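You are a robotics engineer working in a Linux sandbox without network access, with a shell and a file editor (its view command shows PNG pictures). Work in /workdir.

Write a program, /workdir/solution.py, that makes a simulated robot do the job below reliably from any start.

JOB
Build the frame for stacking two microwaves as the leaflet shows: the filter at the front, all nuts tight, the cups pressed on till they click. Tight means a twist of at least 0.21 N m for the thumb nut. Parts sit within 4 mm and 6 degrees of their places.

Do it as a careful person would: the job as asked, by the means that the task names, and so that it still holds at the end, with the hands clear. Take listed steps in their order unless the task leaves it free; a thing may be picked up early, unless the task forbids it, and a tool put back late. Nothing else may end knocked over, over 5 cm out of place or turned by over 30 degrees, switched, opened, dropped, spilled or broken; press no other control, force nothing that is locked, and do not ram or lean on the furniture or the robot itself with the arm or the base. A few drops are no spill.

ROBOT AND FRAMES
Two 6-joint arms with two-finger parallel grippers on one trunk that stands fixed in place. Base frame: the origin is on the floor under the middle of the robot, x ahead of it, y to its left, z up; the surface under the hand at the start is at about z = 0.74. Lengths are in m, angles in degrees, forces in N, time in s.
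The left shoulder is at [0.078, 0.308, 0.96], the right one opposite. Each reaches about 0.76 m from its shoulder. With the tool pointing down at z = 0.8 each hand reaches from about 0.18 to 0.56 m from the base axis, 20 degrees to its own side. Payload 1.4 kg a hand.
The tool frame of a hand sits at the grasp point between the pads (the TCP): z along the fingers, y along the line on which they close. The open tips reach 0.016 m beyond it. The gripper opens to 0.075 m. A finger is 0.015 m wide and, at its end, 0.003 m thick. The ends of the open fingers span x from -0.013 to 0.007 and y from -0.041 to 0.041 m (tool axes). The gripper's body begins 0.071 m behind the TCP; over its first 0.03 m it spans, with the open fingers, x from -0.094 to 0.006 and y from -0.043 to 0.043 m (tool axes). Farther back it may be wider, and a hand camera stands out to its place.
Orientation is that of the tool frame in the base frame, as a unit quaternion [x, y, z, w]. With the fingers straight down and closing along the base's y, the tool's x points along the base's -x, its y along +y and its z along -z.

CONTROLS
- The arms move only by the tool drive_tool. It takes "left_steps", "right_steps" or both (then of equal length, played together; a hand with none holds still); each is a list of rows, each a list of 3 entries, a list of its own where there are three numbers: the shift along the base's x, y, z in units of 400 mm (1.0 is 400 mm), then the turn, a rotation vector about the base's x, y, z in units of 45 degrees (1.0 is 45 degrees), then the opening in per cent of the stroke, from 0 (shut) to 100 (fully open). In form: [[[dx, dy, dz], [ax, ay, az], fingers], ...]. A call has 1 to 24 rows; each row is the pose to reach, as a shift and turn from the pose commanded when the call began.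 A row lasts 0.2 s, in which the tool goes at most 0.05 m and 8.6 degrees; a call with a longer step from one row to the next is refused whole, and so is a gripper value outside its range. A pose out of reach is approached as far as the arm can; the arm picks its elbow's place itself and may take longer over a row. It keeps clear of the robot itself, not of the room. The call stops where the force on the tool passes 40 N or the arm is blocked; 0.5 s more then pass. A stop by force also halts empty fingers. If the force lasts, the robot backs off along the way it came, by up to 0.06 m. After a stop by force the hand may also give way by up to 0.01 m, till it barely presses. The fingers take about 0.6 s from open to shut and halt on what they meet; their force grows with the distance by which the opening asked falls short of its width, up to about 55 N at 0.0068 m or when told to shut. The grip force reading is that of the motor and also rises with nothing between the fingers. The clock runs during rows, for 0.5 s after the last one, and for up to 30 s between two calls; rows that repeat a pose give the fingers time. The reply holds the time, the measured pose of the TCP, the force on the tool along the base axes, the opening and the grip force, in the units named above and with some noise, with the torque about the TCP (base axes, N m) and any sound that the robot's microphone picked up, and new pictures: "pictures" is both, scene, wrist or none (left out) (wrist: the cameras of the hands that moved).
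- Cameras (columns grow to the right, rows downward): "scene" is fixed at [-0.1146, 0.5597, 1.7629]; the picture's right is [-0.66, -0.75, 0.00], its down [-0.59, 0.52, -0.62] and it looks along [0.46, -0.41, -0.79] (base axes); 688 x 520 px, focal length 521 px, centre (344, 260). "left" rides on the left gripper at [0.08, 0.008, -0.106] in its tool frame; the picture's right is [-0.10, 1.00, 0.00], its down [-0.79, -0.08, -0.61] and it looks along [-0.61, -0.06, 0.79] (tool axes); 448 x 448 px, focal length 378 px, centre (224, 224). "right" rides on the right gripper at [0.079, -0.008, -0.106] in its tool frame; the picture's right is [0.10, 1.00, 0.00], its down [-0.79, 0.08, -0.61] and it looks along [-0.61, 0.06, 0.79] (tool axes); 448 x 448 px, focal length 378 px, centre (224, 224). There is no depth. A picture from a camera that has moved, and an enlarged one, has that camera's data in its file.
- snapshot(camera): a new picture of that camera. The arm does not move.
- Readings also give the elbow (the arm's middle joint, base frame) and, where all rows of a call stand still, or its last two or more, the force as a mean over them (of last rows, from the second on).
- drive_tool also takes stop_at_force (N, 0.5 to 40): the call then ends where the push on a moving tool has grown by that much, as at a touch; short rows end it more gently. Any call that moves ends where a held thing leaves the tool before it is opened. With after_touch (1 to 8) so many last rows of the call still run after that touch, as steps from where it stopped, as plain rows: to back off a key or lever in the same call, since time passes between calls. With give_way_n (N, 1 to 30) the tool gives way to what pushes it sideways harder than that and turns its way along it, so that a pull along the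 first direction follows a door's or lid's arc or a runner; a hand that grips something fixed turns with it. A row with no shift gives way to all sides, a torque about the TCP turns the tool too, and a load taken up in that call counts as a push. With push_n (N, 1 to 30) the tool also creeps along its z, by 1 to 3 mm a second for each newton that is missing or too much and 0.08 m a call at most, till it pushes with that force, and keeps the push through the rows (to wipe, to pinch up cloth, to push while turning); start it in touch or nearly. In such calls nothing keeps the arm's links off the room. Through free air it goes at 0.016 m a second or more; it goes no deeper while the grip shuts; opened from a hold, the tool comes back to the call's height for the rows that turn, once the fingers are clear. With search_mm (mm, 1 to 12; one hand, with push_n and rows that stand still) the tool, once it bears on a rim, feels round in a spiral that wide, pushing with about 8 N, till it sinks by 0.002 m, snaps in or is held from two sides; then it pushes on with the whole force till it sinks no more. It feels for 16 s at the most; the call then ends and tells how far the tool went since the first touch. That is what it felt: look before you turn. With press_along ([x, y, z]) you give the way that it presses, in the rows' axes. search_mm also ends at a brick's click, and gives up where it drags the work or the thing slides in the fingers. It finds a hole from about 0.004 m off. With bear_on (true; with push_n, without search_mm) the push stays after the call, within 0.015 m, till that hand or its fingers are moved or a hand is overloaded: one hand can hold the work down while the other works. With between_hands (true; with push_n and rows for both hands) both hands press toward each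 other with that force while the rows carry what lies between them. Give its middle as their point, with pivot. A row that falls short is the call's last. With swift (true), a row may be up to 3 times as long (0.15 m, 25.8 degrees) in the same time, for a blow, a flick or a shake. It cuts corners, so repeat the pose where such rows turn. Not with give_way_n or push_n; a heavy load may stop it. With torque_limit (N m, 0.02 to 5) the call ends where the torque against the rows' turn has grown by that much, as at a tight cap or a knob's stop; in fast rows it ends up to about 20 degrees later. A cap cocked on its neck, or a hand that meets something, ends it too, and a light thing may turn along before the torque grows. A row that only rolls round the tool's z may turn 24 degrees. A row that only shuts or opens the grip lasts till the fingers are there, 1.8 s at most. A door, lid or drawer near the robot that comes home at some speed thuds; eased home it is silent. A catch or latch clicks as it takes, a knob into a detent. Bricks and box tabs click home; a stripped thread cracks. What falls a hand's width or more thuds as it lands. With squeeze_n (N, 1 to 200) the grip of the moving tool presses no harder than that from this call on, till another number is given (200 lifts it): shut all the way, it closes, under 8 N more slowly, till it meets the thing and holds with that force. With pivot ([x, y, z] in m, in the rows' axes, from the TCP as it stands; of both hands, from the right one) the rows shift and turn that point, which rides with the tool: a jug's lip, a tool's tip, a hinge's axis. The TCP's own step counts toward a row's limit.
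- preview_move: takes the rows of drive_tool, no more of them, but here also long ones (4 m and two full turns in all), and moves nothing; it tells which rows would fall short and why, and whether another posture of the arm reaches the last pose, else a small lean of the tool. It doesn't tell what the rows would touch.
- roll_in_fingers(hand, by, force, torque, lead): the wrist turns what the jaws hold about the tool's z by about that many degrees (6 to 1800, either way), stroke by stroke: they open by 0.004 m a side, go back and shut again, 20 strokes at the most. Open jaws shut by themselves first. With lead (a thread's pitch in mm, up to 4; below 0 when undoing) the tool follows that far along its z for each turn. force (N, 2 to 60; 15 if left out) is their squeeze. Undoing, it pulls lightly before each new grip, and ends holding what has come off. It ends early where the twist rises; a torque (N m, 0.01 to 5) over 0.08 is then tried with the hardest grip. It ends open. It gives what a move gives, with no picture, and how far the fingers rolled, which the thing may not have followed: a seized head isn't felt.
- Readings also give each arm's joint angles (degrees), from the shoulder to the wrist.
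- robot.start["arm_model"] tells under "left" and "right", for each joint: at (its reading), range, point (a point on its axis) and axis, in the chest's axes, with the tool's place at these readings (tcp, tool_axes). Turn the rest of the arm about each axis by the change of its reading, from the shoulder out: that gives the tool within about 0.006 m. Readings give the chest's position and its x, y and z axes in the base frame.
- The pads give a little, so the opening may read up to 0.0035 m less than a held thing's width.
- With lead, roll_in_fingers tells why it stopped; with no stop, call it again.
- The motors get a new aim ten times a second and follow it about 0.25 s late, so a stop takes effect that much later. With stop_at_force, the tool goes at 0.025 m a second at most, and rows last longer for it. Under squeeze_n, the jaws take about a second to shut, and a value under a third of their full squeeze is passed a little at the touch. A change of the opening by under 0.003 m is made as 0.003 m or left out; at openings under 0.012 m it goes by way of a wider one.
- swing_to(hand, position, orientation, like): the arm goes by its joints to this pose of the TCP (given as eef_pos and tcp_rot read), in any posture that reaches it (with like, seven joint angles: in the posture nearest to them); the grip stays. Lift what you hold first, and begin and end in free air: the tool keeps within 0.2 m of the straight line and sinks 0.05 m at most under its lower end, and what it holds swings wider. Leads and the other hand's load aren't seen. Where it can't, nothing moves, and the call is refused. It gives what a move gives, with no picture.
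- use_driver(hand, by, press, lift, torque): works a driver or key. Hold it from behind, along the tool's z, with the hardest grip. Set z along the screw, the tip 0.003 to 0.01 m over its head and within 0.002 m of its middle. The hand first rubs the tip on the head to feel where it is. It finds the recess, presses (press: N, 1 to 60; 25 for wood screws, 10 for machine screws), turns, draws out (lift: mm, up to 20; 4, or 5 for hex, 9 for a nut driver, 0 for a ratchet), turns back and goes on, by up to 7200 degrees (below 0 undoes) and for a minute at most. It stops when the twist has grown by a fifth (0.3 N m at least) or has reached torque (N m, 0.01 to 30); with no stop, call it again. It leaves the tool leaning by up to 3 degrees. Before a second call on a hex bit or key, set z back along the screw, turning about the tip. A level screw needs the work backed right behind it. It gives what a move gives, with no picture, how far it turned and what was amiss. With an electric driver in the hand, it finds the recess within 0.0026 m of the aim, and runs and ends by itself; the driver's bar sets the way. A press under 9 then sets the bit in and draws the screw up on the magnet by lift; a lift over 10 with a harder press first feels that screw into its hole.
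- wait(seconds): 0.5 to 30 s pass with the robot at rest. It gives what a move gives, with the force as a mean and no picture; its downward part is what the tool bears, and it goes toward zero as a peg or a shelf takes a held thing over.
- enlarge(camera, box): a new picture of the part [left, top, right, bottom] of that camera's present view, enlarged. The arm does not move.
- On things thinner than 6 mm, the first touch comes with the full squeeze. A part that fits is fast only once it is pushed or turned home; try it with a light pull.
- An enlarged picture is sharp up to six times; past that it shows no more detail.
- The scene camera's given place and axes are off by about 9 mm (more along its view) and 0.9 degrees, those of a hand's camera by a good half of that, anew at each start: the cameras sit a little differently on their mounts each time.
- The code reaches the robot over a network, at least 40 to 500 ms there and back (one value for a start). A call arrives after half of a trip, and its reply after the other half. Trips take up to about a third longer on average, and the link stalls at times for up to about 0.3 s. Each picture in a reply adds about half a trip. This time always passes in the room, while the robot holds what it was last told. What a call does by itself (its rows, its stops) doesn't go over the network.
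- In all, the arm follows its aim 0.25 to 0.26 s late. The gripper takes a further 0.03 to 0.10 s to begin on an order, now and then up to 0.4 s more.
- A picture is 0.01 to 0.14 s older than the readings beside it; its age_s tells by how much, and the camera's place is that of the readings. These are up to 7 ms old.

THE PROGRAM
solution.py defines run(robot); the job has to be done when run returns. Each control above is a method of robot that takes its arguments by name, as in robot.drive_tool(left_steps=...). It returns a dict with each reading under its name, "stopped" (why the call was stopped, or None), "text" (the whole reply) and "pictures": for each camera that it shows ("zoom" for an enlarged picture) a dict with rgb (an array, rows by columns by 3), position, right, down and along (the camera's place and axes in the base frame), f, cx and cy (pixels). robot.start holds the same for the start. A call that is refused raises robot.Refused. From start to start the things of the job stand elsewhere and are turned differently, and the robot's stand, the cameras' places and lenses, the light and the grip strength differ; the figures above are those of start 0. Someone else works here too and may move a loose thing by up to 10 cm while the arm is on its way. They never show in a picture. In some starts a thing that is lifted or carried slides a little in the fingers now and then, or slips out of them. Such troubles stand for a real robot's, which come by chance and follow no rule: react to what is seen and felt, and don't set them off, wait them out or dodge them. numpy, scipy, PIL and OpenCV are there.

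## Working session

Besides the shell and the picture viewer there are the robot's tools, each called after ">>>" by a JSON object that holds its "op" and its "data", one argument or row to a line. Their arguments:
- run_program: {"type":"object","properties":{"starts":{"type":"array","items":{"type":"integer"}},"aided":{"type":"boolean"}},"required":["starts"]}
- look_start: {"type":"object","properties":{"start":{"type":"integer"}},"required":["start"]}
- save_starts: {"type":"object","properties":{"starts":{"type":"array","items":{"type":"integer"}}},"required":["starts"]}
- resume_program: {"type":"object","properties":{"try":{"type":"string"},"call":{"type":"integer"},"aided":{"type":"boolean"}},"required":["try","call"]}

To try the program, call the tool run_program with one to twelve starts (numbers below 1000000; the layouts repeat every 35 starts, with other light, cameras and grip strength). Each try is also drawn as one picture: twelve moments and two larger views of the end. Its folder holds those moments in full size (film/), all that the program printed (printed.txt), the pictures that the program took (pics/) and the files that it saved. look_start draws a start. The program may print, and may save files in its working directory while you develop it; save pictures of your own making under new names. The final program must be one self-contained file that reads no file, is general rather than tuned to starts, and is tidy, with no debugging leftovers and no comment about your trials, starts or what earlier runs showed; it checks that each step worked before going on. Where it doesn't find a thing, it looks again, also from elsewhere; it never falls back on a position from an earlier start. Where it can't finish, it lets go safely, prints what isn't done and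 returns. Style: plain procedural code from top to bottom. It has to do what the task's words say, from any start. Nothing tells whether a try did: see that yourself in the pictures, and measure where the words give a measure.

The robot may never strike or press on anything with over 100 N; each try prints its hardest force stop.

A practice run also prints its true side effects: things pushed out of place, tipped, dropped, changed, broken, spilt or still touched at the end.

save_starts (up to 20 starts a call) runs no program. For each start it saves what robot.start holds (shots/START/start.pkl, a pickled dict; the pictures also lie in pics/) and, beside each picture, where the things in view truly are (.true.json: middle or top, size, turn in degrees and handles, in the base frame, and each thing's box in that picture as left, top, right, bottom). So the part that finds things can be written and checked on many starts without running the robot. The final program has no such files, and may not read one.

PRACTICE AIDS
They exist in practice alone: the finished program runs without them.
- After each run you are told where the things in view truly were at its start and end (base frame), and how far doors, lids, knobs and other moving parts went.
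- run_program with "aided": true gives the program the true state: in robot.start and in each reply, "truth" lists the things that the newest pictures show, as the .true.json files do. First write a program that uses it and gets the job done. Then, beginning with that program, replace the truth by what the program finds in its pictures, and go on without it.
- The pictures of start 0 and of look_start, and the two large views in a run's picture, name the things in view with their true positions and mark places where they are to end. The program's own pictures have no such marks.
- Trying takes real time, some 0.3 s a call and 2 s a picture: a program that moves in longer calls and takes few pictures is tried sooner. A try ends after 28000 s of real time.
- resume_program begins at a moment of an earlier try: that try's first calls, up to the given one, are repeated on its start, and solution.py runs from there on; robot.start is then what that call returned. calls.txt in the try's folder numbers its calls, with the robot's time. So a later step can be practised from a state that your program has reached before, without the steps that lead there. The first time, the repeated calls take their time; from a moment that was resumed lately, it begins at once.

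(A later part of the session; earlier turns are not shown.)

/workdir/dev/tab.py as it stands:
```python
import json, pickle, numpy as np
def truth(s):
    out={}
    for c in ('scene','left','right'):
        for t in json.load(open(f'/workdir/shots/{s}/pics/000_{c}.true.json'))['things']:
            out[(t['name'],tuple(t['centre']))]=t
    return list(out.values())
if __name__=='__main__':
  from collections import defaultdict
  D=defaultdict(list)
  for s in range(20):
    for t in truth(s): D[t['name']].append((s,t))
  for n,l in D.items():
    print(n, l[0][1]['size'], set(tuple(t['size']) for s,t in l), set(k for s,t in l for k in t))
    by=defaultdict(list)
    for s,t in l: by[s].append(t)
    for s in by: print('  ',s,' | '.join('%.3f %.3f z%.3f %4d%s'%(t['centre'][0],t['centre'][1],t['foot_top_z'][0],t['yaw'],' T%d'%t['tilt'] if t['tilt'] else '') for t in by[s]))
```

```bash
cd /workdir; cat src/40_vision.py src/45_discover.py
```

```text
# ---------------------------------------------------------------- fitting edges to pictures

def opponent(rgb):
    red, green, blue = np.moveaxis(rgb.astype(np.float32), 2, 0)
    return np.dstack([(red + green + blue) / 3, (red - blue) * 0.6, (red + blue - 2 * green) * 0.35])


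def make_view(picture, camera):
    """Edges are found in the picture's tones, but placed in linear light, where blur does not shift them."""
    rgb = picture['rgb']
    return dict(camera=camera, rgb=rgb, f=picture['f'], centre=np.array([picture['cx'], picture['cy']]),
                size=np.array(rgb.shape[1::-1]), tones=opponent(rgb), light=opponent(((rgb + 14.0) / 269) ** 2.4))


def project(view, points):
    """Pixels of points given in the camera's frame."""
    return points[..., :2] / np.maximum(points[..., 2:], MM) * view['f'] + view['centre']


def in_picture(view, points, border=4):
    pixels = project(view, points)
    return (points[..., 2] > 0.02) & np.all((pixels > border) & (pixels < view['size'] - border), axis=-1)


def hidden(eye, points, solids, slack=0.0):
    """Which points have a solid between them and the eye, more than the slack before them."""
    planes, starts = bundle(solids)
    near = planes[:, :3] @ eye + planes[:, 3]
    far = points @ planes[:, :3].T + planes[:, 3]
    cut = near / (near - far + 1e-12)
    enter = np.maximum.reduceat(np.where(near > 0, np.where(far > 0, 2, cut), -1), starts, axis=1)
    leave = np.minimum.reduceat(np.where((near <= 0) & (far > 0), cut, 1), starts, axis=1)
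    before = 1 - slack / np.linalg.norm(points - eye, axis=1, keepdims=True)
    return np.any((enter > 0) & (enter < np.minimum(leave, before)), axis=1)


def in_sight(view, points, name=None):
    """Which points of the room nothing known hides from the camera, the named body apart."""
    eye = where(view['camera'])[:3, 3]
    columns = BODY[view['camera']]['columns']
    grow = MM + math.sqrt(FILTER['cov'][columns, columns][0, 0])
    robot = ROBOT_SOLIDS + arm_solids('left', grow) + arm_solids('right', grow)
    seen = ~hidden(eye, points, robot)
    others = [planes for other in things() if other != name for planes in body_solids(other)]
    return seen & ~hidden(eye, points, others, 4 * MM) if others else seen


def squashing(name):
    """How the fingers deform a body: a held cup goes oval."""
    body = BODY[name]
    if body['kind'] != 'cup' or body['parent'] not in SIDE:
        return np.eye(4)
    narrow = min(1.0, ARM[body['parent']]['opening'] / 0.039)
    axes = turn(2, math.atan2(-body['pose'][1, 0], body['pose'][1, 1]) / DEG)
    return axes @ np.diag([1 + 0.2 * (1 - narrow), narrow, 1, 1]) @ axes.T


def own_samples(view, name, pose, spacing=4):
    """Visible points on a body's edges, with tangents and edge numbers; pose is in the camera's frame."""
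    form, squash = SHAPE[BODY[name]['kind']], squashing(name)
    pose = pose @ squash
    eye = np.linalg.inv(pose)[:3, 3]
    points, tangents, groups = [form['points']], [form['tangents']], [form['groups']]
    for number, (x, y, low, high, radius) in enumerate(form['rounds']):
        distance = math.hypot(eye[0] - x, eye[1] - y)
        heights = np.arange(low + 0.5 * MM, high, 0.7 * MM)
        for side in (0, 1) if distance > radius * 1.2 else ():
            angle = math.atan2(eye[1] - y, eye[0] - x) + (2 * side - 1) * math.acos(radius / distance)
            points.append(block([x + radius * math.cos(angle)], [y + radius * math.sin(angle)], heights))
            tangents.append(np.tile((0, 0, 1.0), (len(heights), 1)))
            groups.append(np.full(len(heights), 500 + 2 * number + side))
    points, tangents, groups = np.vstack(points), np.vstack(tangents), np.concatenate(groups)
    grazed = BODY[name]['kind'] in PANELS and abs(eye[1]) < 0.27 * np.linalg.norm(eye - points, axis=1)
    keep = np.flatnonzero(in_picture(view, moved(pose, points)) & ~(grazed & (groups >= 12)))
    if len(keep) > 1:
        steps = np.linalg.norm(np.diff(project(view, moved(pose, points[keep])), axis=0), axis=1)
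        walked = np.cumsum(np.where(np.diff(keep) == 1, np.minimum(steps, spacing), 0))
        keep = keep[1:][np.diff(walked // spacing, prepend=0) > 0]
    keep = keep[~hidden(eye, points[keep], [placed(planes, np.eye(4), -0.3 * MM) for planes in form['solids']])]
    keep = keep[in_sight(view, moved(where(view['camera']) @ pose, points[keep]), name)]
    return moved(squash, points[keep]), moved(squash, tangents[keep]), groups[keep]


def edge_samples(view, names, pose):
    """The samples of some bodies that move as one, in the frame of the first."""
    samples = []
    for number, name in enumerate(names):
        own = inverse(where(names[0])) @ where(name)
        points, tangents, groups = own_samples(view, name, pose @ own)
        samples.append((moved(own, points), tangents @ own[:3, :3].T, groups + 1000 * number))
    return [np.concatenate(column) for column in zip(*samples)]


def edge_geometry(view, pose, points, tangents):
    """Pixels, their edge normals, and how the pixels move along those with the body's twist and scale."""
    seen = moved(pose, points)
    pixels = project(view, seen)
    along = project(view, moved(pose, points + tangents * 1e-4)) - pixels
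    normals = np.c_[along[:, 1], -along[:, 0]] / (np.linalg.norm(along, axis=1, keepdims=True) + 1e-12)
    rate = np.c_[normals, -np.sum(normals * seen[:, :2], axis=1) / seen[:, 2]] * view['f'] / seen[:, 2:]
    rate = rate @ pose[:3, :3]
    return pixels, normals, np.c_[rate, np.cross(points, rate), np.sum(rate * points, axis=1)]


def nearest_edges(view, pixels, normals, reach):
    """How far along each normal the picture's edge lies, and how strong it is."""
    offsets = np.arange(-reach - 3, reach + 4)
    along = np.c_[-normals[:, 1], normals[:, 0]]
    grid = (pixels[:, None, None] - 0.5 + normals[:, None, None] * offsets[:, None]
            + along[:, None, None] * np.array([-1.5, -0.5, 0.5, 1.5])[:, None, None])
    grid = grid.reshape(len(pixels), -1, 2).astype(np.float32)
    strips = cv2.remap(view['light'], grid, None, cv2.INTER_LINEAR, borderMode=cv2.BORDER_REPLICATE)
    strips = strips.reshape(len(pixels), 4, len(offsets), 3).mean(axis=1)
    slopes = np.linalg.norm(gaussian_filter1d(strips, 0.8, axis=1, order=1), axis=2)
    before, middle, after = slopes[:, 2:-4], slopes[:, 3:-3], slopes[:, 4:-2]
    peaks = middle * (middle >= before) * (middle >= after) * 112 / strips[:, 3:-3, 0] ** 0.583
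    best = np.argmax(peaks / (peaks + 4) * np.exp(-0.5 * (offsets[3:-3] / (0.7 * reach)) ** 2), axis=1)
    a, b, c = (values[np.arange(len(best)), best] for values in (before, middle, after))
    fine = np.clip(0.5 * (a - c) / np.minimum(a - 2 * b + c, -1e-6), -0.6, 0.6)
    return best - reach + fine, peaks[np.arange(len(best)), best]


def edge_map(view):
    """For twelve directions of the normal and each pixel, the nearest edge pixel of that direction."""
    if 'edges' not in view:
        smooth = cv2.GaussianBlur(view['tones'], (0, 0), 1.0)
        dx, dy = cv2.Sobel(smooth, cv2.CV_32F, 1, 0), cv2.Sobel(smooth, cv2.CV_32F, 0, 1)
        edges = cv2.Canny(dx.astype(np.int16), dy.astype(np.int16), 12, 22, L2gradient=True) > 0
        angle = np.arctan2(2 * (dx * dy).sum(axis=2), (dx * dx - dy * dy).sum(axis=2)) / 2 / math.pi * 12
        maps = []
        for direction in range(12):
            own = edges & (np.abs((angle - direction + 6) % 12 - 6) < 1.1)
            labels = cv2.distanceTransformWithLabels(np.uint8(~own), cv2.DIST_L2, 3, labelType=cv2.DIST_LABEL_PIXEL)[1]
            maps.append(np.float32(np.vstack([(-999, -999), np.argwhere(own)[:, ::-1] + 0.5]))[labels])
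        view.update(edges=np.array(maps), contours=np.uint8(edges))
    return view['edges']


def search_edges(view, names, pose, cov):
    """A few good poses within a covariance of this one: many random starts are drawn to the nearest edges."""
    points, tangents, groups = edge_samples(view, names, pose)
    if len(points) < 12:
        return []
    pick = np.argsort(RANDOM.random(len(points)) * np.sqrt(np.bincount(groups)[groups]))[:120]
    points = points[pick]
    _, normals, rates = edge_geometry(view, pose, points, tangents[pick])
    rates = rates[:, :6]
    width = math.sqrt(np.trace(rates.T @ rates @ cov) / len(points))
    if width < 0.7:
        return []
    direction = np.round(np.arctan2(normals[:, 1], normals[:, 0]) / math.pi * 12).astype(int) % 12
    outer = (rates[:, :, None] * rates[:, None, :]).reshape(-1, 36)
    prior = np.linalg.inv(cov)
    count = int(np.clip(60 * width, 80, 1200))
    twists = RANDOM.normal(size=(count, 6)) @ np.linalg.cholesky(cov).T * 1.2
    scales = 2 * max(width / 2, 1) ** RANDOM.random((count, 1))
    for step in range(13):
        turned = pose[:3, :3] @ Rotation.from_rotvec(twists[:, 3:]).as_matrix()
        seen = points @ turned.transpose(0, 2, 1) + moved(pose, twists[:, :3])[:, None]
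        pixels = project(view, seen)
        column, row = np.moveaxis(np.clip(pixels, 0, view['size'] - 1).astype(int), 2, 0)
        gaps = edge_map(view)[direction, row, column] - pixels
        squares = np.sum(gaps ** 2, axis=2)
        scores = np.mean(1 / (1 + squares / (2.5 if step > 7 else 6)), axis=1)
        order = np.argsort(0.003 * np.sum((twists @ prior) * twists, axis=1) - scores)
        if step == 12:
            break
        weights = 0.3 / scales ** 2 / (1 + squares / scales ** 2) ** 2
        normal = (weights @ outer).reshape(-1, 6, 6) + 2 * prior
        gradient = (weights * np.sum(gaps * normals, axis=2)) @ rates - twists @ prior * (step > 3)
        twists = twists + np.linalg.solve(normal, gradient[:, :, None])[:, :, 0]
        scales = np.maximum(scales * 0.7, 1.5)
        if step in (3, 5, 7):
            twists, scales = twists[order[:len(order) // 3 + 8]], scales[order[:len(order) // 3 + 8]]
    best = []
    for six in twists[order]:
        if all(np.abs(rates @ (six - other)).max() > 2.5 for other in best):
            best.append(six)
    return [pose @ twist(six) for six in best[:3]]


def fit_edges(view, names, pose, expected, cov):
    """Refines a pose in the camera's frame; gives it with the picture's information and its support."""
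    prior = np.linalg.inv(cov)
    size = SHAPE[BODY[names[0]]['kind']]['size']
    points, tangents, groups = edge_samples(view, names, pose)
    if len(points) < 12:
        return None
    member = groups[:, None] == np.unique(groups)
    unsure = np.where(np.unique(groups) >= 500, 0.4 * MM, 0.1 * MM)
    for reach, tolerance in ((4, 1.5), (3, 1.0), (2, 0.7)):
        pixels, normals, rates = edge_geometry(view, pose, points, tangents)
        gaps, strength = nearest_edges(view, pixels, normals, reach)
        bias = 0.2 ** 2 + (unsure * view['f'] / np.linalg.norm(moved(pose, points), axis=1).mean()) ** 2
        offset = untwist(inverse(expected) @ pose)
        step = np.zeros(6)
        for _ in range(3):
            left = gaps - rates[:, :6] @ step
            weights = (strength > 1.2) / (0.25 ** 2 + (1.5 / (strength + 1e-3)) ** 2) / (1 + (left / tolerance) ** 2) ** 2
            table = np.c_[rates, gaps]
            shared = (member * weights[:, None]).T @ table
            normal = (table.T * weights) @ table - (shared.T / (1 / bias + weights @ member)) @ shared
            normal -= np.outer(normal[:, 6], normal[6]) / (normal[6, 6] + (size / (0.3 * MM)) ** 2)
            information, pull = normal[:6, :6], normal[:6, 7] + normal[:6, :6] @ offset
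            step = np.linalg.solve(information + prior, pull) - offset
        pose = pose @ twist(step)
    left = gaps - rates[:, :6] @ step
    good = (strength > 1.5) & (np.abs(left) < 0.8 + member @ np.sqrt(bias))
    blur = np.linalg.inv(np.eye(6) + information @ spread(0.08, 0.08, 0.08, *[0.15 * MM / size / DEG] * 3))
    offset = offset + step
    return dict(pose=pose, information=blur @ information, pull=blur @ (pull - information @ offset),
                support=good.mean(), count=len(good),
                surprise=math.sqrt(offset @ prior @ offset),
                dbg=(pixels + normals * gaps[:, None], good, points, groups, left, strength, normals))  #dbg


def match(view, name, guesses=(), around=None, riders=()):
    """Fits a body, with its riders, where it is expected or else around each of some guesses at its pose in the room."""
    camera = where(view['camera'])
    expected = inverse(camera) @ where(name)
    cov = doubt(name, view['camera']) + spread(0.05, 0.05, 0.05, 0.02, 0.02, 0.02)
    starts = []
    for pose in [inverse(camera) @ guess for guess in guesses] or [expected]:
        starts += [pose] + search_edges(view, [name, *riders], pose, around if guesses else cov)
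    fits = [fit_edges(view, [name, *riders], pose, expected, cov) for pose in starts]
    return max(filter(None, fits), key=lambda fit: fit['support'] - 0.002 * fit['surprise'] ** 2, default=None)


def sight(view, name, guesses=(), around=None, support=0.5):
    """Measures a body in a picture: True if it is found, False if not, None if it is out of view."""
    fit = match(view, name, guesses, around)
    found = fit and bool(fit['support'] >= support and fit['surprise'] < 6)
    dbg_sight(view, name, fit, found)  #dbg
    if found:
        fuse(name, view['camera'], fit['pose'], fit['information'], fit['pull'])
    return found


def colour_mask(view, colour):
    """Where the picture shows a colour, with the holes in coloured things filled."""
    if colour not in view:
        red, green, blue = np.moveaxis(cv2.GaussianBlur(view['rgb'].astype(np.float32), (0, 0), 0.8) + 4, 2, 0)
        masks = dict(red=(red > 2.1 * green) & (red > 2.1 * blue) & (green < 1.35 * blue) & (red > 50),
                     blue=(blue > 1.45 * red) & (blue > 1.2 * green) & (blue > 24),
                     orange=(red > 0.97 * green) & (green > 1.44 * blue) & (red > 50),
                     black=np.maximum(red, np.maximum(green, blue)) < max(62, 0.48 * np.median(red[:len(red) // 3])))
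        mask = cv2.morphologyEx(np.uint8(masks[colour]), cv2.MORPH_CLOSE, np.ones((5, 5), np.uint8))
        if colour != 'black':
            cv2.drawContours(mask, cv2.findContours(mask, cv2.RETR_EXTERNAL, cv2.CHAIN_APPROX_SIMPLE)[0], -1, 1, -1)
        view[colour] = np.float32(mask)
    return view[colour]


def on_level(view, pixels, height):
    """The points of a level plane that some pixels show."""
    camera = where(view['camera'])
    pixels = np.atleast_2d(pixels)
    rays = np.c_[(pixels - view['centre']) / view['f'], np.ones(len(pixels))] @ camera[:3, :3].T
    return camera[:3, 3] + rays * (height - camera[2, 3]) / np.minimum(rays[:, 2:], -1e-3)


# ---------------------------------------------------------------- finding the small parts by their colour

COLOUR = {'pillar': 'blue', 'nut': 'orange', 'cup': 'black', 'stop': 'red'}
# The ways in which each kind can rest on a level top, the usual one first.
PANEL_RESTS = [shift(z=0.032), shift(z=0.0015) @ turn(0, 90)]
RESTS = {
    'pillar': [shift(z=0.025), shift(z=0.02) @ turn(0, 90)],
    'nut': [shift(z=0.00725), shift(z=0.00725) @ turn(0, 180), shift(z=0.0145) @ turn(0, 90)],
    'cup': [shift(z=0.009), shift(z=0.02) @ turn(0, 90)],
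    'stop': [shift(z=0.0245), shift(z=0.007) @ turn(1, 90), shift(z=0.018) @ turn(0, 90), shift(z=0.0245) @ turn(0, 180)],
    'rail': [shift(z=0.025), shift(z=0.005)], 'short vent': PANEL_RESTS, 'long vent': PANEL_RESTS, 'filter': PANEL_RESTS,
}
COMPASS = ring(0, 0, 0, 1, 16)[:-1, :2]


def new_name(kind):
    return next('%s %d' % (kind, number) for number in range(1, 99) if '%s %d' % (kind, number) not in BODY)


def carried(poses, points):
    """The points as each of several poses places them."""
    return points @ poses[:, :3, :3].transpose(0, 2, 1) + poses[:, None, :3, 3]


def outlines(view, kind, poses):
    """For poses in the camera's frame: the pixel of the part's middle, and the steps from it to its outline."""
    pixels = project(view, carried(poses, SHAPE[kind]['corners']))
    rims = np.take_along_axis(pixels, np.argmax(pixels @ COMPASS.T, axis=1)[:, :, None], axis=1)
    middles = project(view, poses[:, None, :3, 3])
    return middles, np.concatenate([rims, (rims + np.roll(rims, 1, axis=1)) / 2], axis=1) - middles


def sample(image, pixels):
    return cv2.remap(image, np.float32(pixels - 0.5), None, cv2.INTER_LINEAR, borderMode=cv2.BORDER_REPLICATE)


def colour_share(view, name, pose, rings=(0.45, 0.8)):
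    """How much of a part at this pose in the room shows its colour, and how much of it is in sight."""
    kind, camera = BODY[name]['kind'], where(view['camera'])
    local = inverse(camera) @ pose
    middles, steps = outlines(view, kind, local[None])
    pixels = np.concatenate([middles + steps * share for share in rings], axis=1)
    points = np.c_[(pixels[0] - view['centre']) / view['f'], np.ones(pixels.shape[1])] * local[2, 3]
    seen = in_picture(view, points) & in_sight(view, moved(camera, points), name)
    return sample(colour_mask(view, COLOUR[kind]), pixels)[0][seen].sum() / max(seen.sum(), 1), seen.mean()


def rest_guesses(view, kind, pixels):
    """For each way of resting, the pose on the table whose outline best fits the colour round some pixels."""
    mask = cv2.GaussianBlur(colour_mask(view, COLOUR[kind]), (0, 0), 1.5)
    back, level, guesses = inverse(where(view['camera'])), TABLE + 0.004, []
    for rest in RESTS[kind]:
        places = on_level(view, pixels[RANDOM.integers(len(pixels), size=300)], level + rest[2, 3])
        tries = np.c_[places[:, :2], RANDOM.normal((level, 0, 0, 0), (0, 0.02, 0.02, 9), (300, 4))]
        for scatter in (1, 0.6, 0.35, 0.2):
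            poses = np.tile(np.eye(4), (len(tries), 1, 1))
            poses[:, :3, :3] = Rotation.from_euler('ZYX', tries[:, :2:-1]).as_matrix()
            poses[:, :3, 3] = tries[:, :3]
            middles, steps = outlines(view, kind, back @ poses @ rest)
            scores = sum(weight * sample(mask, middles + steps * share).mean(axis=1)
                         for share, weight in ((0.5, 0.3), (0.88, 0.7), (1.14, -0.6)))
            scores -= np.sum((tries[:, 3:5] / 0.9) ** 2, axis=1) + ((tries[:, 2] - level) / 0.05) ** 2
            order = np.argsort(-scores)
            tries = np.repeat(tries[order[:10]], 15, axis=0)
            tries[np.arange(150) % 15 > 0] += RANDOM.normal(0, (0.004, 0.004, 0.003, 0.1, 0.1, 0.3), (140, 6)) * scatter
        guesses.append((scores[order[0]] + 0.08 * (not guesses), poses[order[0]] @ rest))
    return sorted(guesses, key=lambda guess: -guess[0])


def enter_part(view, kind, pixels):
    """Fits a new part of this kind round some pixels, and enters it if it is borne out."""
    name, guesses, fits = new_name(kind), rest_guesses(view, kind, pixels), []
    for score, pose in guesses:
        if score > max(0.8 if kind == 'cup' else 0.55, guesses[0][0] - 0.2):
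            put_body(name, kind, None, pose, spread(5, 5, 5, 8, 8, 8))
            fit = match(view, name, [pose], spread(1.5, 1.5, 1.5, 5, 5, 5))
            if fit:
                fits.append((fit['support'] + score, pose, fit))
    if fits:
        _, pose, fit = max(fits, key=lambda entry: entry[0])
        put_body(name, kind, None, pose, spread(5, 5, 5, 8, 8, 8))
        pose = where(view['camera']) @ fit['pose']
        share, seen = colour_share(view, name, pose)
        beside = colour_share(view, name, pose, (1.2, 1.35))[0]
        found = fit['support'] > 0.6 and share > 0.8 and seen > 0.7 and beside < (0.25 if kind == 'cup' else 0.45)
        dbg_sight(view, name, dict(fit, note='new %s share %.2f seen %.2f beside %.2f' % (['%.2f' % g[0] for g in guesses], share, seen, beside)), found)  #dbg
        if found:
            fuse(name, view['camera'], fit['pose'], fit['information'], fit['pull'])
            return
    if name in BODY:
        forget(name)


def loose(kind):
    return [name for name, body in BODY.items() if body['kind'] == kind and body['parent'] is None]


def review(view, kinds=COLOUR):
    """Brings the loose small parts up to date: measures them, forgets those that are gone, enters new ones."""
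    eye = where(view['camera'])[:3, 3]
    for kind in kinds:
        for name in loose(kind):
            if colour_share(view, name, where(name))[1] > 0.6:
                sight(view, name, support=0.45)
                if colour_share(view, name, where(name))[0] < 0.7:
                    forget(name)
        pixels = np.argwhere(colour_mask(view, COLOUR[kind])[2::4, 2::4])[:, ::-1] * 4 + 2.5
        points = on_level(view, pixels, TABLE + 0.012)
        keep = (np.abs(points - (0.47, 0, TABLE)) < (0.37, 0.85, 1)).all(axis=1) & (np.linalg.norm(points - eye, axis=1) < 0.6)
        if kind == 'stop':
            keep &= (np.abs(moved(inverse(where('plate')), points)[:, :2] - (-0.09, 0)) > (0.036, 0.086)).any(axis=1)
        for _ in range(6):
            keep[keep] = in_sight(view, points[keep])
            if keep.sum() < 8 or not FILTER['free']:
                break
            gaps = np.linalg.norm(points[keep][::keep.sum() // 200 + 1, None] - points, axis=2)
            near = gaps[np.argmax((keep & (gaps < 0.015)).sum(axis=1) - 0.3 * (keep & (gaps < 0.05)).sum(axis=1))]
            if (keep & (near < 0.02)).sum() >= 6:
                enter_part(view, kind, pixels[keep & (near < 0.02)])
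            keep &= near > 0.025


# ---------------------------------------------------------------- finding the rails and panels by their edges

def evidence_in(view):
    """What a view tells for and against edges, by direction and pixel, with its straight lines and dark places."""
    grid = np.dstack(np.meshgrid(*map(np.arange, view['size']))) + np.float32(0.5)
    near = 1 / (1 + np.sum((edge_map(view) - grid) ** 2, axis=3, dtype=np.float32) / 6)
    coarse = grid[4::8, 4::8]
    clear = in_sight(view, on_level(view, coarse.reshape(-1, 2), TABLE + 0.04)).reshape(coarse.shape[:2])
    clear = cv2.erode(cv2.resize(np.float32(clear), view['size']), np.ones((7, 7)), borderValue=0)
    lines = cv2.HoughLinesP(view['contours'] * np.uint8(clear), 1, DEG / 2, 35, minLineLength=45, maxLineGap=4)
    return dict(edges=np.float16([(layer - cv2.blur(layer, (31, 31)) - 0.12) * clear for layer in near]),
                dark=(colour_mask(view, 'black') - 0.5) * clear, pose=where(view['camera']),
                lines=[[on_level(view, ends.reshape(2, 2) + 0.5, level) for level in (0, 1e-3)]
                       for ends in (lines if lines is not None else ())],
                **{key: view[key] for key in ('f', 'centre', 'size')})


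def long_scores(seen, kind, rest, poses):
    """How well one view's evidence bears out a long part at each of some places."""
    form = SHAPE[kind]
    heights = moved(rest, form['points'])[:, 2]
    odds = np.random.default_rng(0).random(len(heights)) * np.bincount(form['groups'])[form['groups']] ** 0.4
    pick = np.argsort(odds + 99 * (heights < heights.min() + MM / 2))[:200]
    local = inverse(seen['pose']) @ poses @ rest
    pixels = project(seen, carried(local, form['points'][pick]))
    steps = project(seen, carried(local, form['points'][pick] + form['tangents'][pick] * MM)) - pixels
    direction = np.round(np.arctan2(-steps[..., 0], steps[..., 1]) / math.pi * 12).astype(int) % 12
    column, row = np.moveaxis(np.clip(pixels, 0, seen['size'] - 1).astype(int), 2, 0)
    scores = seen['edges'][direction, row, column].mean(axis=1, dtype=float)
    if kind == 'filter':
        inside = project(seen, carried(local, block(np.linspace(-0.21, 0.21, 30), (0,), (-0.005, 0.018))))
        column, row = np.moveaxis(np.clip(inside, 0, seen['size'] - 1).astype(int), 2, 0)
        scores += 0.4 * seen['dark'][row, column].mean(axis=1)
    return scores


def long_guess(evidence, kind, rest, near, reach):
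    """The best place for a long part within a reach (along, across, degrees) of a place, with its score."""
    corners = moved(rest, SHAPE[kind]['corners'][:8])
    offsets = block(np.arange(-0.6, 0.6, 0.008) * SHAPE[kind]['size'], np.unique(corners[:, 1]), (corners[:, 2].max(),))
    places = [np.zeros((0, 4, 4))]
    for seen in evidence:
        poses = [np.zeros((0, 4, 4))]
        for low, high in seen['lines']:
            a, b = low + (high - low) * (TABLE + offsets[0, 2]) / 1e-3
            for flip in (0, 180):
                line = shift(*(a + b) / 2) @ turn(2, math.atan2(b[1] - a[1], b[0] - a[0]) / DEG + flip)
                if angle_between(line, near) < reach[2]:
                    centres = moved(line, -offsets)
                    centres = centres[(np.abs(moved(inverse(near), centres)[:, :2]) < reach[:2]).all(axis=1)]
                    poses.append(np.tile(line, (len(centres), 1, 1)))
                    poses[-1][:, :3, 3] = centres
        poses = np.concatenate(poses)
        places.append(poses[np.argsort(-long_scores(seen, kind, rest, poses))[:150]])
    places = np.concatenate(places)
    for scatter in (1, 0.7, 0.4, 0.3) if len(places) else ():
        scores = sum(long_scores(seen, kind, rest, places) for seen in evidence)
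        best = places[np.argsort(-scores)[:20]]
        places = np.array([pose @ twist(RANDOM.normal(0, (0.003, 0.002, 0.001, 0, 0, 0.012)) * scatter * (i > 0))
                           for pose in best for i in range(15)])
    return (scores.max(), best[0] @ rest) if len(places) else (0.0, None)
```

```bash
cd /workdir; cat dev/harness.py dev/build.py dev/lg.sh dev/sum.py dev/prof.py dev/calls.py dev/show.py dev/tru.py
```

```text
# ---- development harness
import os, pickle, time, json, copy, traceback
np.set_printoptions(precision=4, suppress=True, linewidth=220)
DBG = dict(n=0, t=0.0, view=None, views=0, calls=[], t0=time.time(), truth={})
def log(*a):
    with open('log.txt', 'a') as f: print('[%d %.0fs]' % (DBG['n'], DBG['t']), *a, file=f)
def fmt(six): return '(%s | %s)' % (' '.join('%.2f' % v for v in six[:3] / MM), ' '.join('%.2f' % v for v in six[3:] / DEG))
def state():
    n = max(b['columns'].stop for b in BODY.values())
    return copy.deepcopy(dict(BODY=BODY, ARM=ARM, cov=FILTER['cov'][:n, :n][np.triu_indices(n)], used=n, free=FILTER['free'], JOB=globals().get('JOB')))
def restore(s):
    s = copy.deepcopy(s); n = s['used']
    for t, k in ((BODY, 'BODY'), (ARM, 'ARM')): t.clear(); t.update(s[k])
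    C = np.zeros((SIZE, SIZE)); C[np.triu_indices(n)] = s['cov']; C = C + C.T - np.diag(np.diag(C))
    FILTER.clear(); FILTER.update(cov=C, free=s['free'])
    if s.get('JOB') is not None and 'JOB' in globals(): JOB.clear(); JOB.update(s['JOB'])
def dbg_call(control, arguments, reply):
    DBG['n'] += 1; DBG['t'] = reply.get('t', DBG['t'])
    tr = reply.get('truth')
    if tr: DBG['truth'] = tr
    if 'left_eef_pos' in reply:
        rec = dict(n=DBG['n'], t=DBG['t'], control=control, args=arguments, text=reply['text'] if reply['stopped'] or control != 'wait' else '',
                   arms={h: dict(q=a['q'], read=a['read'], command=a['command'], force=a['force'], torque=reply[h + '_wrist_torque'], opening=a['opening'], squeeze=a['squeeze'], held=a['held']) for h, a in ARM.items()})
        with open('calls.pkl', 'ab') as f: pickle.dump(rec, f)
    odd = [l for l in reply['text'].split('\n') if not re_reading(l)]
    if reply.get('stopped') or (odd and control not in ('snapshot', 'enlarge', 'preview_move')): log('  REPLY', control, reply.get('stopped'), odd)
def re_reading(l): return not l.strip() or l.split(':')[0].strip() in ('t', 'chest position', 'chest axes', 'truth') or l.startswith(('left_', 'right_')) or 'joints allow a turn' in l or l.startswith('stops so far')
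def dbg_view(view):
    if 'id' not in view:
        view['id'] = '%04d' % DBG['n']; os.makedirs('v', exist_ok=True)
        pickle.dump(dict(state=state(), truth=DBG['truth'], camera=view['camera'], f=view['f'], centre=view['centre'], png=cv2.imencode('.png', view['rgb'])[1]), open('v/%s.pkl' % view['id'], 'wb'))
def dbg_sight(view, name, fit, found):
    dbg_view(view)
    if not fit: return
    d = untwist(inverse(inverse(where(view['camera'])) @ where(name)) @ fit['pose'])
    log('  see', view['id'], view['camera'][:5], name, 'OK ' if found else 'BAD', 'sup %.2f n %d sur %.1f' % (fit['support'], fit['count'], fit['surprise']), fmt(d), fit.get('note', ''))
    with open('v/%s.fit' % view['id'], 'ab') as f: pickle.dump(dict(name=name, kind=BODY[name]['kind'], found=found, **fit), f)
def checkpoint(robot, tag):
    call(robot, 'wait', seconds=0.5); os.makedirs('ck', exist_ok=True)
    pickle.dump(dict(state=state(), n=DBG['n'], t=DBG['t']), open('ck/%04d_%s.pkl' % (DBG['n'], tag.replace(' ', '_')), 'wb')); log('CHECKPOINT', tag, 'real %.0f' % (time.time() - DBG['t0']))
def resumed(robot):
    if robot.start.get('t', 0) < 0.2: return False
    import glob
    for f in sorted(glob.glob('/workdir/runs/*/ck/*.pkl'), reverse=True):
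        if int(os.path.basename(f)[:4]) != int(open('/workdir/dev/resume.txt').read().split()[1]) or open('/workdir/dev/resume.txt').read().split()[0] not in f: continue
        c = pickle.load(open(f, 'rb')); restore(c['state']); DBG['n'] = c['n']; DBG['t'] = c['t']; take_readings(robot.start)
        log('RESUMED', f, c['t'], robot.start['t']); return True
    raise RuntimeError('no checkpoint')
def truths(name, src=None):
    tr = DBG['truth'] if src is None else src
    tr = tr['things'] if isinstance(tr, dict) else tr
    return [t for t in tr if t['name'] == name]
def dbg_log(*a): log(*a)
def dbg_hover(hand, goal, off): log('   hover', (off / MM).round(1).tolist(), '%.2f' % angle_between(where(hand), goal))
def dbg_parts():
    log('PARTS', [len(loose(k)) for k in COLOUR], '; '.join('%s %s T%.0f' % (n, (where(n)[:3, 3] / MM).round().astype(int).tolist(), math.degrees(math.acos(min(1, where(n)[2, 2])))) for n in sorted(things())))
DBG['setbacks'] = 0; DBG['max_setbacks'] = 99
def dbg_setback():
    DBG['setbacks'] += 1
    if DBG['setbacks'] > DBG['max_setbacks']: raise RuntimeError('too many setbacks')
JOB = {}
DBG['max_setbacks'] = 16
import sys, glob, re
parts = sorted(glob.glob('/workdir/src/*.py'))
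src = ''.join(open(p).read() for p in parts)
if sys.argv[1] == 'final':
    src = re.sub(r',\n\s+dbg=\(.*\)\)  #dbg\n', ')\n', src)
    src = ''.join(l for l in src.splitlines(True) if not l.rstrip().endswith('#dbg')).rstrip() + '\n'
else:
    src += open('/workdir/dev/harness.py').read()
    for extra in sys.argv[1:]:
        if extra != 'dev': src += '\n' + open('/workdir/dev/' + extra + '.py').read()
open('/workdir/solution.py', 'w').write(src); compile(src, 'solution.py', 'exec'); print(len(src.splitlines()), 'lines')
#!/bin/bash
# lg.sh run from to [pattern of see lines to keep]
d=$(ls -d /workdir/runs/$1* | head -1)
awk -v a=${2:-0} -v b=${3:-99999} -v p="${4:-NOTHING}" '{n=substr($1,2)+0} /^\[/{keep=(n>=a&&n<=b)} keep&&($3!="see"||$0~p)&&($3!="hover"||"hover"~p){print}' $d/log.txt | sed 's/  */ /g; s/array//g; s/\([0-9]\.[0-9][0-9]\)[0-9]*/\1/g' | cut -c1-150
import sys, glob, re, collections
for d in sorted(glob.glob('/workdir/runs/%s*' % sys.argv[1]), key=lambda d: int(d.split('start')[1])):
    L = open(d + '/log.txt').read().split('\n'); out = []; last = None; rep = 0; ck = ''
    for l in L:
        m = re.match(r'\[(\d+) (\d+)s\] +(.*)', l)
        if not m:
            if re.match(r'\S*(Error|Refused)', l): out.append(l[:120])
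            continue
        n, t, x = m.groups(); e = None
        if x.startswith('CHECKPOINT'): ck = '%s@%s %ss r%s' % (' '.join(x.split()[1:-2]), n, t, x.split()[-1]); step = x.split()[1]
        elif x.startswith('SETBACK'): e = x[8:].replace('the ', '').replace('a ', '', 1)
        elif x.startswith('REPLY') and 'snap' not in x and 'grew by' not in x and not re.search(r"None \['stops so far[^']*'\]", x): e = 'R:' + re.sub(r"[\[\]']|drive_tool|None|REPLY", '', x).replace('stopped in row ','').replace(' hand','').replace('the ','').strip()[:30]
        elif x.startswith(('ALL DONE', 'FAILED')): e = x[:8]
        if e and e == last: rep += 1; out[-1] = re.sub(r' x\d+$', '', out[-1]) + ' x%d' % (rep + 1)
        elif e: out.append('%s %s' % (n, e)); last = e; rep = 0
    print(d.split('/')[-1], '|', ck, '|', '; '.join(out[:int(sys.argv[2]) if len(sys.argv) > 2 else 9]), '...%d' % len(out))
import sys, re, collections
exec(open('/workdir/dev/lib.py').read())
d = rundir(sys.argv[1]); C = many(d + '/calls.pkl'); last = (0, 0)
out = []
for m in re.finditer(r'\[(\d+) (\d+)s\] CHECKPOINT (.*) real', open(d + '/log.txt').read()):
    out.append('%s:%d/%ds' % (m[3], int(m[1]) - last[0], int(m[2]) - last[1])); last = int(m[1]), int(m[2])
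print('  '.join(out))
T = collections.Counter(); N = collections.Counter(); t = 0
for c in C:
    dt = c['t'] - t; t = c['t']; rows = len(next((v for k, v in c['args'].items() if k.endswith('_steps')), []))
    k = c['control']; N[k] += 1; T[k + ' rows'] += rows * 0.2; T[k + ' rest'] += dt - rows * 0.2
print(dict(N), {k: round(v) for k, v in T.items() if v}, 'views', len(view_ids(sys.argv[1])))
import sys
exec(open('/workdir/dev/lib.py').read())
run, hand, a, b = sys.argv[1], sys.argv[2], int(sys.argv[3]), int(sys.argv[4])
for c in many(rundir(run) + '/calls.pkl'):
    if a <= c['n'] <= b and c['control'] not in ('snapshot', 'enlarge'):
        A = c['arms'][hand]; d = untwist(inverse(A['command']) @ A['read'])
        print(c['n'], '%.0f' % c['t'], c['control'][:5], (A['read'][:3, 3] / MM).round(1), 'lag', ((A['read'][:3, 3] - A['command'][:3, 3]) / MM).round(1), (d[3:] / DEG).round(1), 'F', A['force'], 'T', A['torque'], 'o %.1f' % (A['opening'] / MM), A['squeeze'])
import sys
exec(open('/workdir/dev/lib.py').read())
run, cols, sc = sys.argv[1], int(sys.argv[2]), float(sys.argv[3]); imgs = []
for a in sys.argv[4:]:
    ids = [i for i in view_ids(run) if int(a.split('-')[0]) <= i <= int(a.split('-')[-1])]
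    for i in ids:
        v = load_view(run, i); imgs.append(overlay(v, many('%s/v/%04d.fit' % (rundir(run), i)), sc))
sheet(imgs, cols)
import sys
exec(open('/workdir/dev/lib.py').read())
# tru.py run from to kind : estimate (after nothing fused) against truth, both in the plate's frame
run, a, b, kind = sys.argv[1], int(sys.argv[2]), int(sys.argv[3]), sys.argv[4]
for i in view_ids(run):
    if a <= i <= b:
        v = load_view(run, i); tr = pickle.load(open('%s/v/%04d.pkl' % (rundir(run), i), 'rb')).get('truth') or []
        tr = tr['things'] if isinstance(tr, dict) else tr
        P = [t for t in tr if t['name'] == 'stacking plate']
        if P: TP = shift(*P[0]['centre'][:2], TABLE) @ turn(2, (P[0]['yaw'] + 45) % 90 - 45)
        for n in things():
            if n.startswith(kind) and (BODY[n]['parent'] in SIDE or n == kind) and 'TP' in globals():
                e = on_plate(n); c = [t for t in tr if t['name'] == TRUE_NAME[BODY[n]['kind']]]
                if not c: continue
                t = min(c, key=lambda t: np.linalg.norm(moved(inverse(TP), t['centre']) - e[:3, 3]))
                print(i, v['camera'][0], n, 'est', (e[:3, 3] / MM).round(1), 'yaw %.0f tilt %.0f' % (math.atan2(e[1, 0], e[0, 0]) / DEG, math.acos(abs(e[2, 2])) / DEG), 'true', (moved(inverse(TP), t['centre']) / MM).round(1), t['yaw'] - (P[0]['yaw'] + 45) % 90 + 45 if P else t['yaw'], t['tilt'])
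```

```bash
cd /workdir; python3 dev/sum.py 038 30; python3 dev/prof.py 038_start16; python3 dev/prof.py 038_start5; cat dev/lib.py
```

```text
038_start3 | 4 pillar@300 570s r486 | 120 stop is not where it was x2; 142 stop is out of reach; 248 R:7 (right): held thing left too; 248 pillar slipped out of fingers; 400 long vent does not sit in its place x8; 942 FAILED a ...6
038_start5 | 13 nut@1323 2550s r2812 | 132 stop is not where it was; 697 rail does not sit in its place; 1070 nut does not sit in its place; 1380 drive_tool was refused: row 1 steps farther than row can; nothing moved x2; 1407 nut does not sit in its place; 1411 nut is not where it was x3; 1434 R:"right out of reach, approache x4; 1438 fingers do not get round nut; 1451 nut is not where it was; 1451 FAILED a ...10
038_start7 | 7 short vent@519 891s r767 | 536 R:4 (left): held thing left tool; 536 filter slipped out of fingers; 593 filter is out of reach x7; 821 FAILED a ...4
038_start16 | 20 stop@1963 3666s r3689 | 137 pillar is not where it was; 179 R:6 (right): held thing left too; 179 pillar slipped out of fingers; 626 R:left out of reach, approached  x2; 691 rail does not sit in its place; 1063 nut does not get tight; 1706 cup in hand cannot be made out x2; 1829 stop does not go in x2; 1964 ALL DONE ...9
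surveyed:105/147s  1 pillar:28/44s  2 pillar:37/57s  3 pillar:43/68s  4 pillar:34/66s  5 long vent:64/114s  6 short vent:48/73s  7 short vent:89/147s  8 filter:127/218s  9 rail:60/93s  10 rail:103/141s  11 nut:107/309s  12 nut:469/777s  13 nut:114/301s  14 nut:124/317s  15 cup:50/85s  16 cup:44/71s  17 cup:42/65s  18 cup:57/81s  19 stop:182/428s  20 stop:36/64s
{'swing_to': 9, 'drive_tool': 1260, 'wait': 405} {'swing_to rest': 11, 'drive_tool rows': 2165, 'drive_tool rest': 1045, 'wait rest': 447} views 273
surveyed:111/166s  1 pillar:131/212s  2 pillar:28/46s  3 pillar:35/69s  4 pillar:30/52s  5 long vent:44/68s  6 short vent:48/74s  7 short vent:53/90s  8 filter:160/283s  9 rail:109/174s  10 rail:56/89s  11 nut:232/503s  12 nut:146/365s  13 nut:140/359s
{'swing_to': 6, 'drive_tool': 861, 'wait': 319} {'swing_to rest': 7, 'drive_tool rows': 1446, 'drive_tool rest': 953, 'wait rest': 391} views 249
import glob as _g
exec(''.join(open(p).read() for p in sorted(_g.glob('/workdir/src/*.py'))) + open('/workdir/dev/harness.py').read())
def log(*a): print(*a)
def many(path):
    out = []
    if os.path.exists(path):
        with open(path, 'rb') as f:
            while True:
                try: out.append(pickle.load(f))
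                except EOFError: break
    return out
def rundir(r): return (_g.glob('/workdir/runs/%s' % r) or sorted(_g.glob('/workdir/runs/%s*' % r)))[0]
def load_view(run, vid):
    d = pickle.load(open('%s/v/%04d.pkl' % (rundir(run), int(vid)), 'rb')); restore(d['state'])
    v = make_view(dict(rgb=cv2.imdecode(d['png'], 1), f=d['f'], cx=d['centre'][0], cy=d['centre'][1]), d['camera']); v['id'] = '%04d' % int(vid)
    return v
def view_ids(run): return sorted(int(os.path.basename(p)[:4]) for p in _g.glob(rundir(run) + '/v/*.pkl'))
def dots(img, U, col, sc, r=0.6):
    for u in U: cv2.circle(img, tuple(np.round((u * sc - 0.5) * 16).astype(int).tolist()), int(16 * r), col, -1, cv2.LINE_AA, 4)
def overlay(view, fits, sc=1.0):
    img = cv2.resize(np.ascontiguousarray(view['rgb']), None, fx=sc, fy=sc, interpolation=cv2.INTER_CUBIC if sc > 1 else cv2.INTER_AREA)
    for f in fits:
        U = project(view, moved(f['pose'], f['dbg'][2])); g = f['dbg'][1]
        dots(img, U[g], (0, 255, 0) if f.get('found', True) else (255, 255, 0), sc); dots(img, U[~g], (255, 0, 255), sc)
    cv2.putText(img, view.get('id', ''), (2, 12), 0, 0.45, (255, 255, 0), 1)
    return img
def sheet(imgs, cols, out='/workdir/m.png'):
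    h = max(i.shape[0] for i in imgs); w = max(i.shape[1] for i in imgs); cols = min(cols, len(imgs))
    W = np.zeros((h * ((len(imgs) + cols - 1) // cols), w * cols, 3), np.uint8)
    for k, i in enumerate(imgs): W[h * (k // cols):h * (k // cols) + i.shape[0], w * (k % cols):w * (k % cols) + i.shape[1]] = i
    cv2.imwrite(out, W[..., ::-1])
def dbg_sight(view, name, fit, found):
    if fit:
        view.setdefault('fits', []).append(dict(fit, found=found, name=name))
        if VERBOSE[0]: print('  see', view.get('id'), name, found, 'sup %.2f n %d sur %.1f' % (fit['support'], fit['count'], fit['surprise']), fmt(untwist(inverse(inverse(where(view['camera'])) @ where(name)) @ fit['pose'])), fit.get('note', ''))
def dbg_view(view): pass
def plot(series, w=440, h=300, title=''):
    img = np.full((h, w, 3), 255, np.uint8); X = np.concatenate([s[0] for s in series]); Y = np.concatenate([s[1] for s in series])
    x0, x1, y0, y1 = X.min(), X.max() + 1e-9, Y.min(), Y.max() + 1e-9
    f = lambda x, y: (int(45 + (x - x0) / (x1 - x0) * (w - 55)), int(h - 20 - (y - y0) / (y1 - y0) * (h - 40)))
    for y in np.linspace(y0, y1, 5): cv2.line(img, f(x0, y), f(x1, y), (225, 225, 225)); cv2.putText(img, '%.2f' % y, (0, f(x0, y)[1] + 4), 0, 0.38, (0, 0, 0))
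    for x in np.linspace(x0, x1, 5): cv2.line(img, f(x, y0), f(x, y1), (225, 225, 225)); cv2.putText(img, '%.2f' % x, (f(x, y0)[0] - 22, h - 4), 0, 0.38, (0, 0, 0))
    for s, c in zip(series, [(220, 0, 0), (0, 0, 220), (0, 150, 0), (200, 120, 0), (150, 0, 150), (0, 150, 150)] * 9):
        P = [f(x, y) for x, y in zip(s[0], s[1])]
        for p in P: cv2.circle(img, p, 2, c, -1)
        if len(s) > 2:
            for a, b in zip(P[:-1], P[1:]): cv2.line(img, a, b, c, 1, cv2.LINE_AA)
    cv2.putText(img, title, (50, 12), 0, 0.45, (0, 0, 0)); return img

VERBOSE = [True]
def replay_view(run, i):
    """Loads a view but keeps the present filter, taking over only the arms' postures."""
    keep = state(); v = load_view(run, i); post = {h: {k: ARM[h][k] for k in POSTURE + ('opening', 'read')} for h in ARM}; restore(keep)
    for h, arm in ARM.items():
        k = np.exp(-np.linalg.norm(post[h]['q'] - arm['q']) / 40); w = slice(arm['columns'].stop - 6, arm['columns'].stop)
        FILTER['cov'][w] *= k; FILTER['cov'][:, w] *= k; FILTER['cov'][w, w] += np.diag(WANDER ** 2 * (1 - k ** 2)); arm['terms'][-6:] *= k; arm.update(post[h])
    return v
sys_path = __import__('sys').path; sys_path.insert(0, '/workdir/dev')
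from tab import truth as start_truth
TRUE_NAME = {'pillar': 'corner pillar', 'nut': 'thumb nut', 'cup': 'foot cup', 'stop': 'rear stop', 'rail': 'top rail', 'short vent': 'short vent panel', 'long vent': 'long vent panel', 'filter': 'air filter', 'plate': 'stacking plate'}
```

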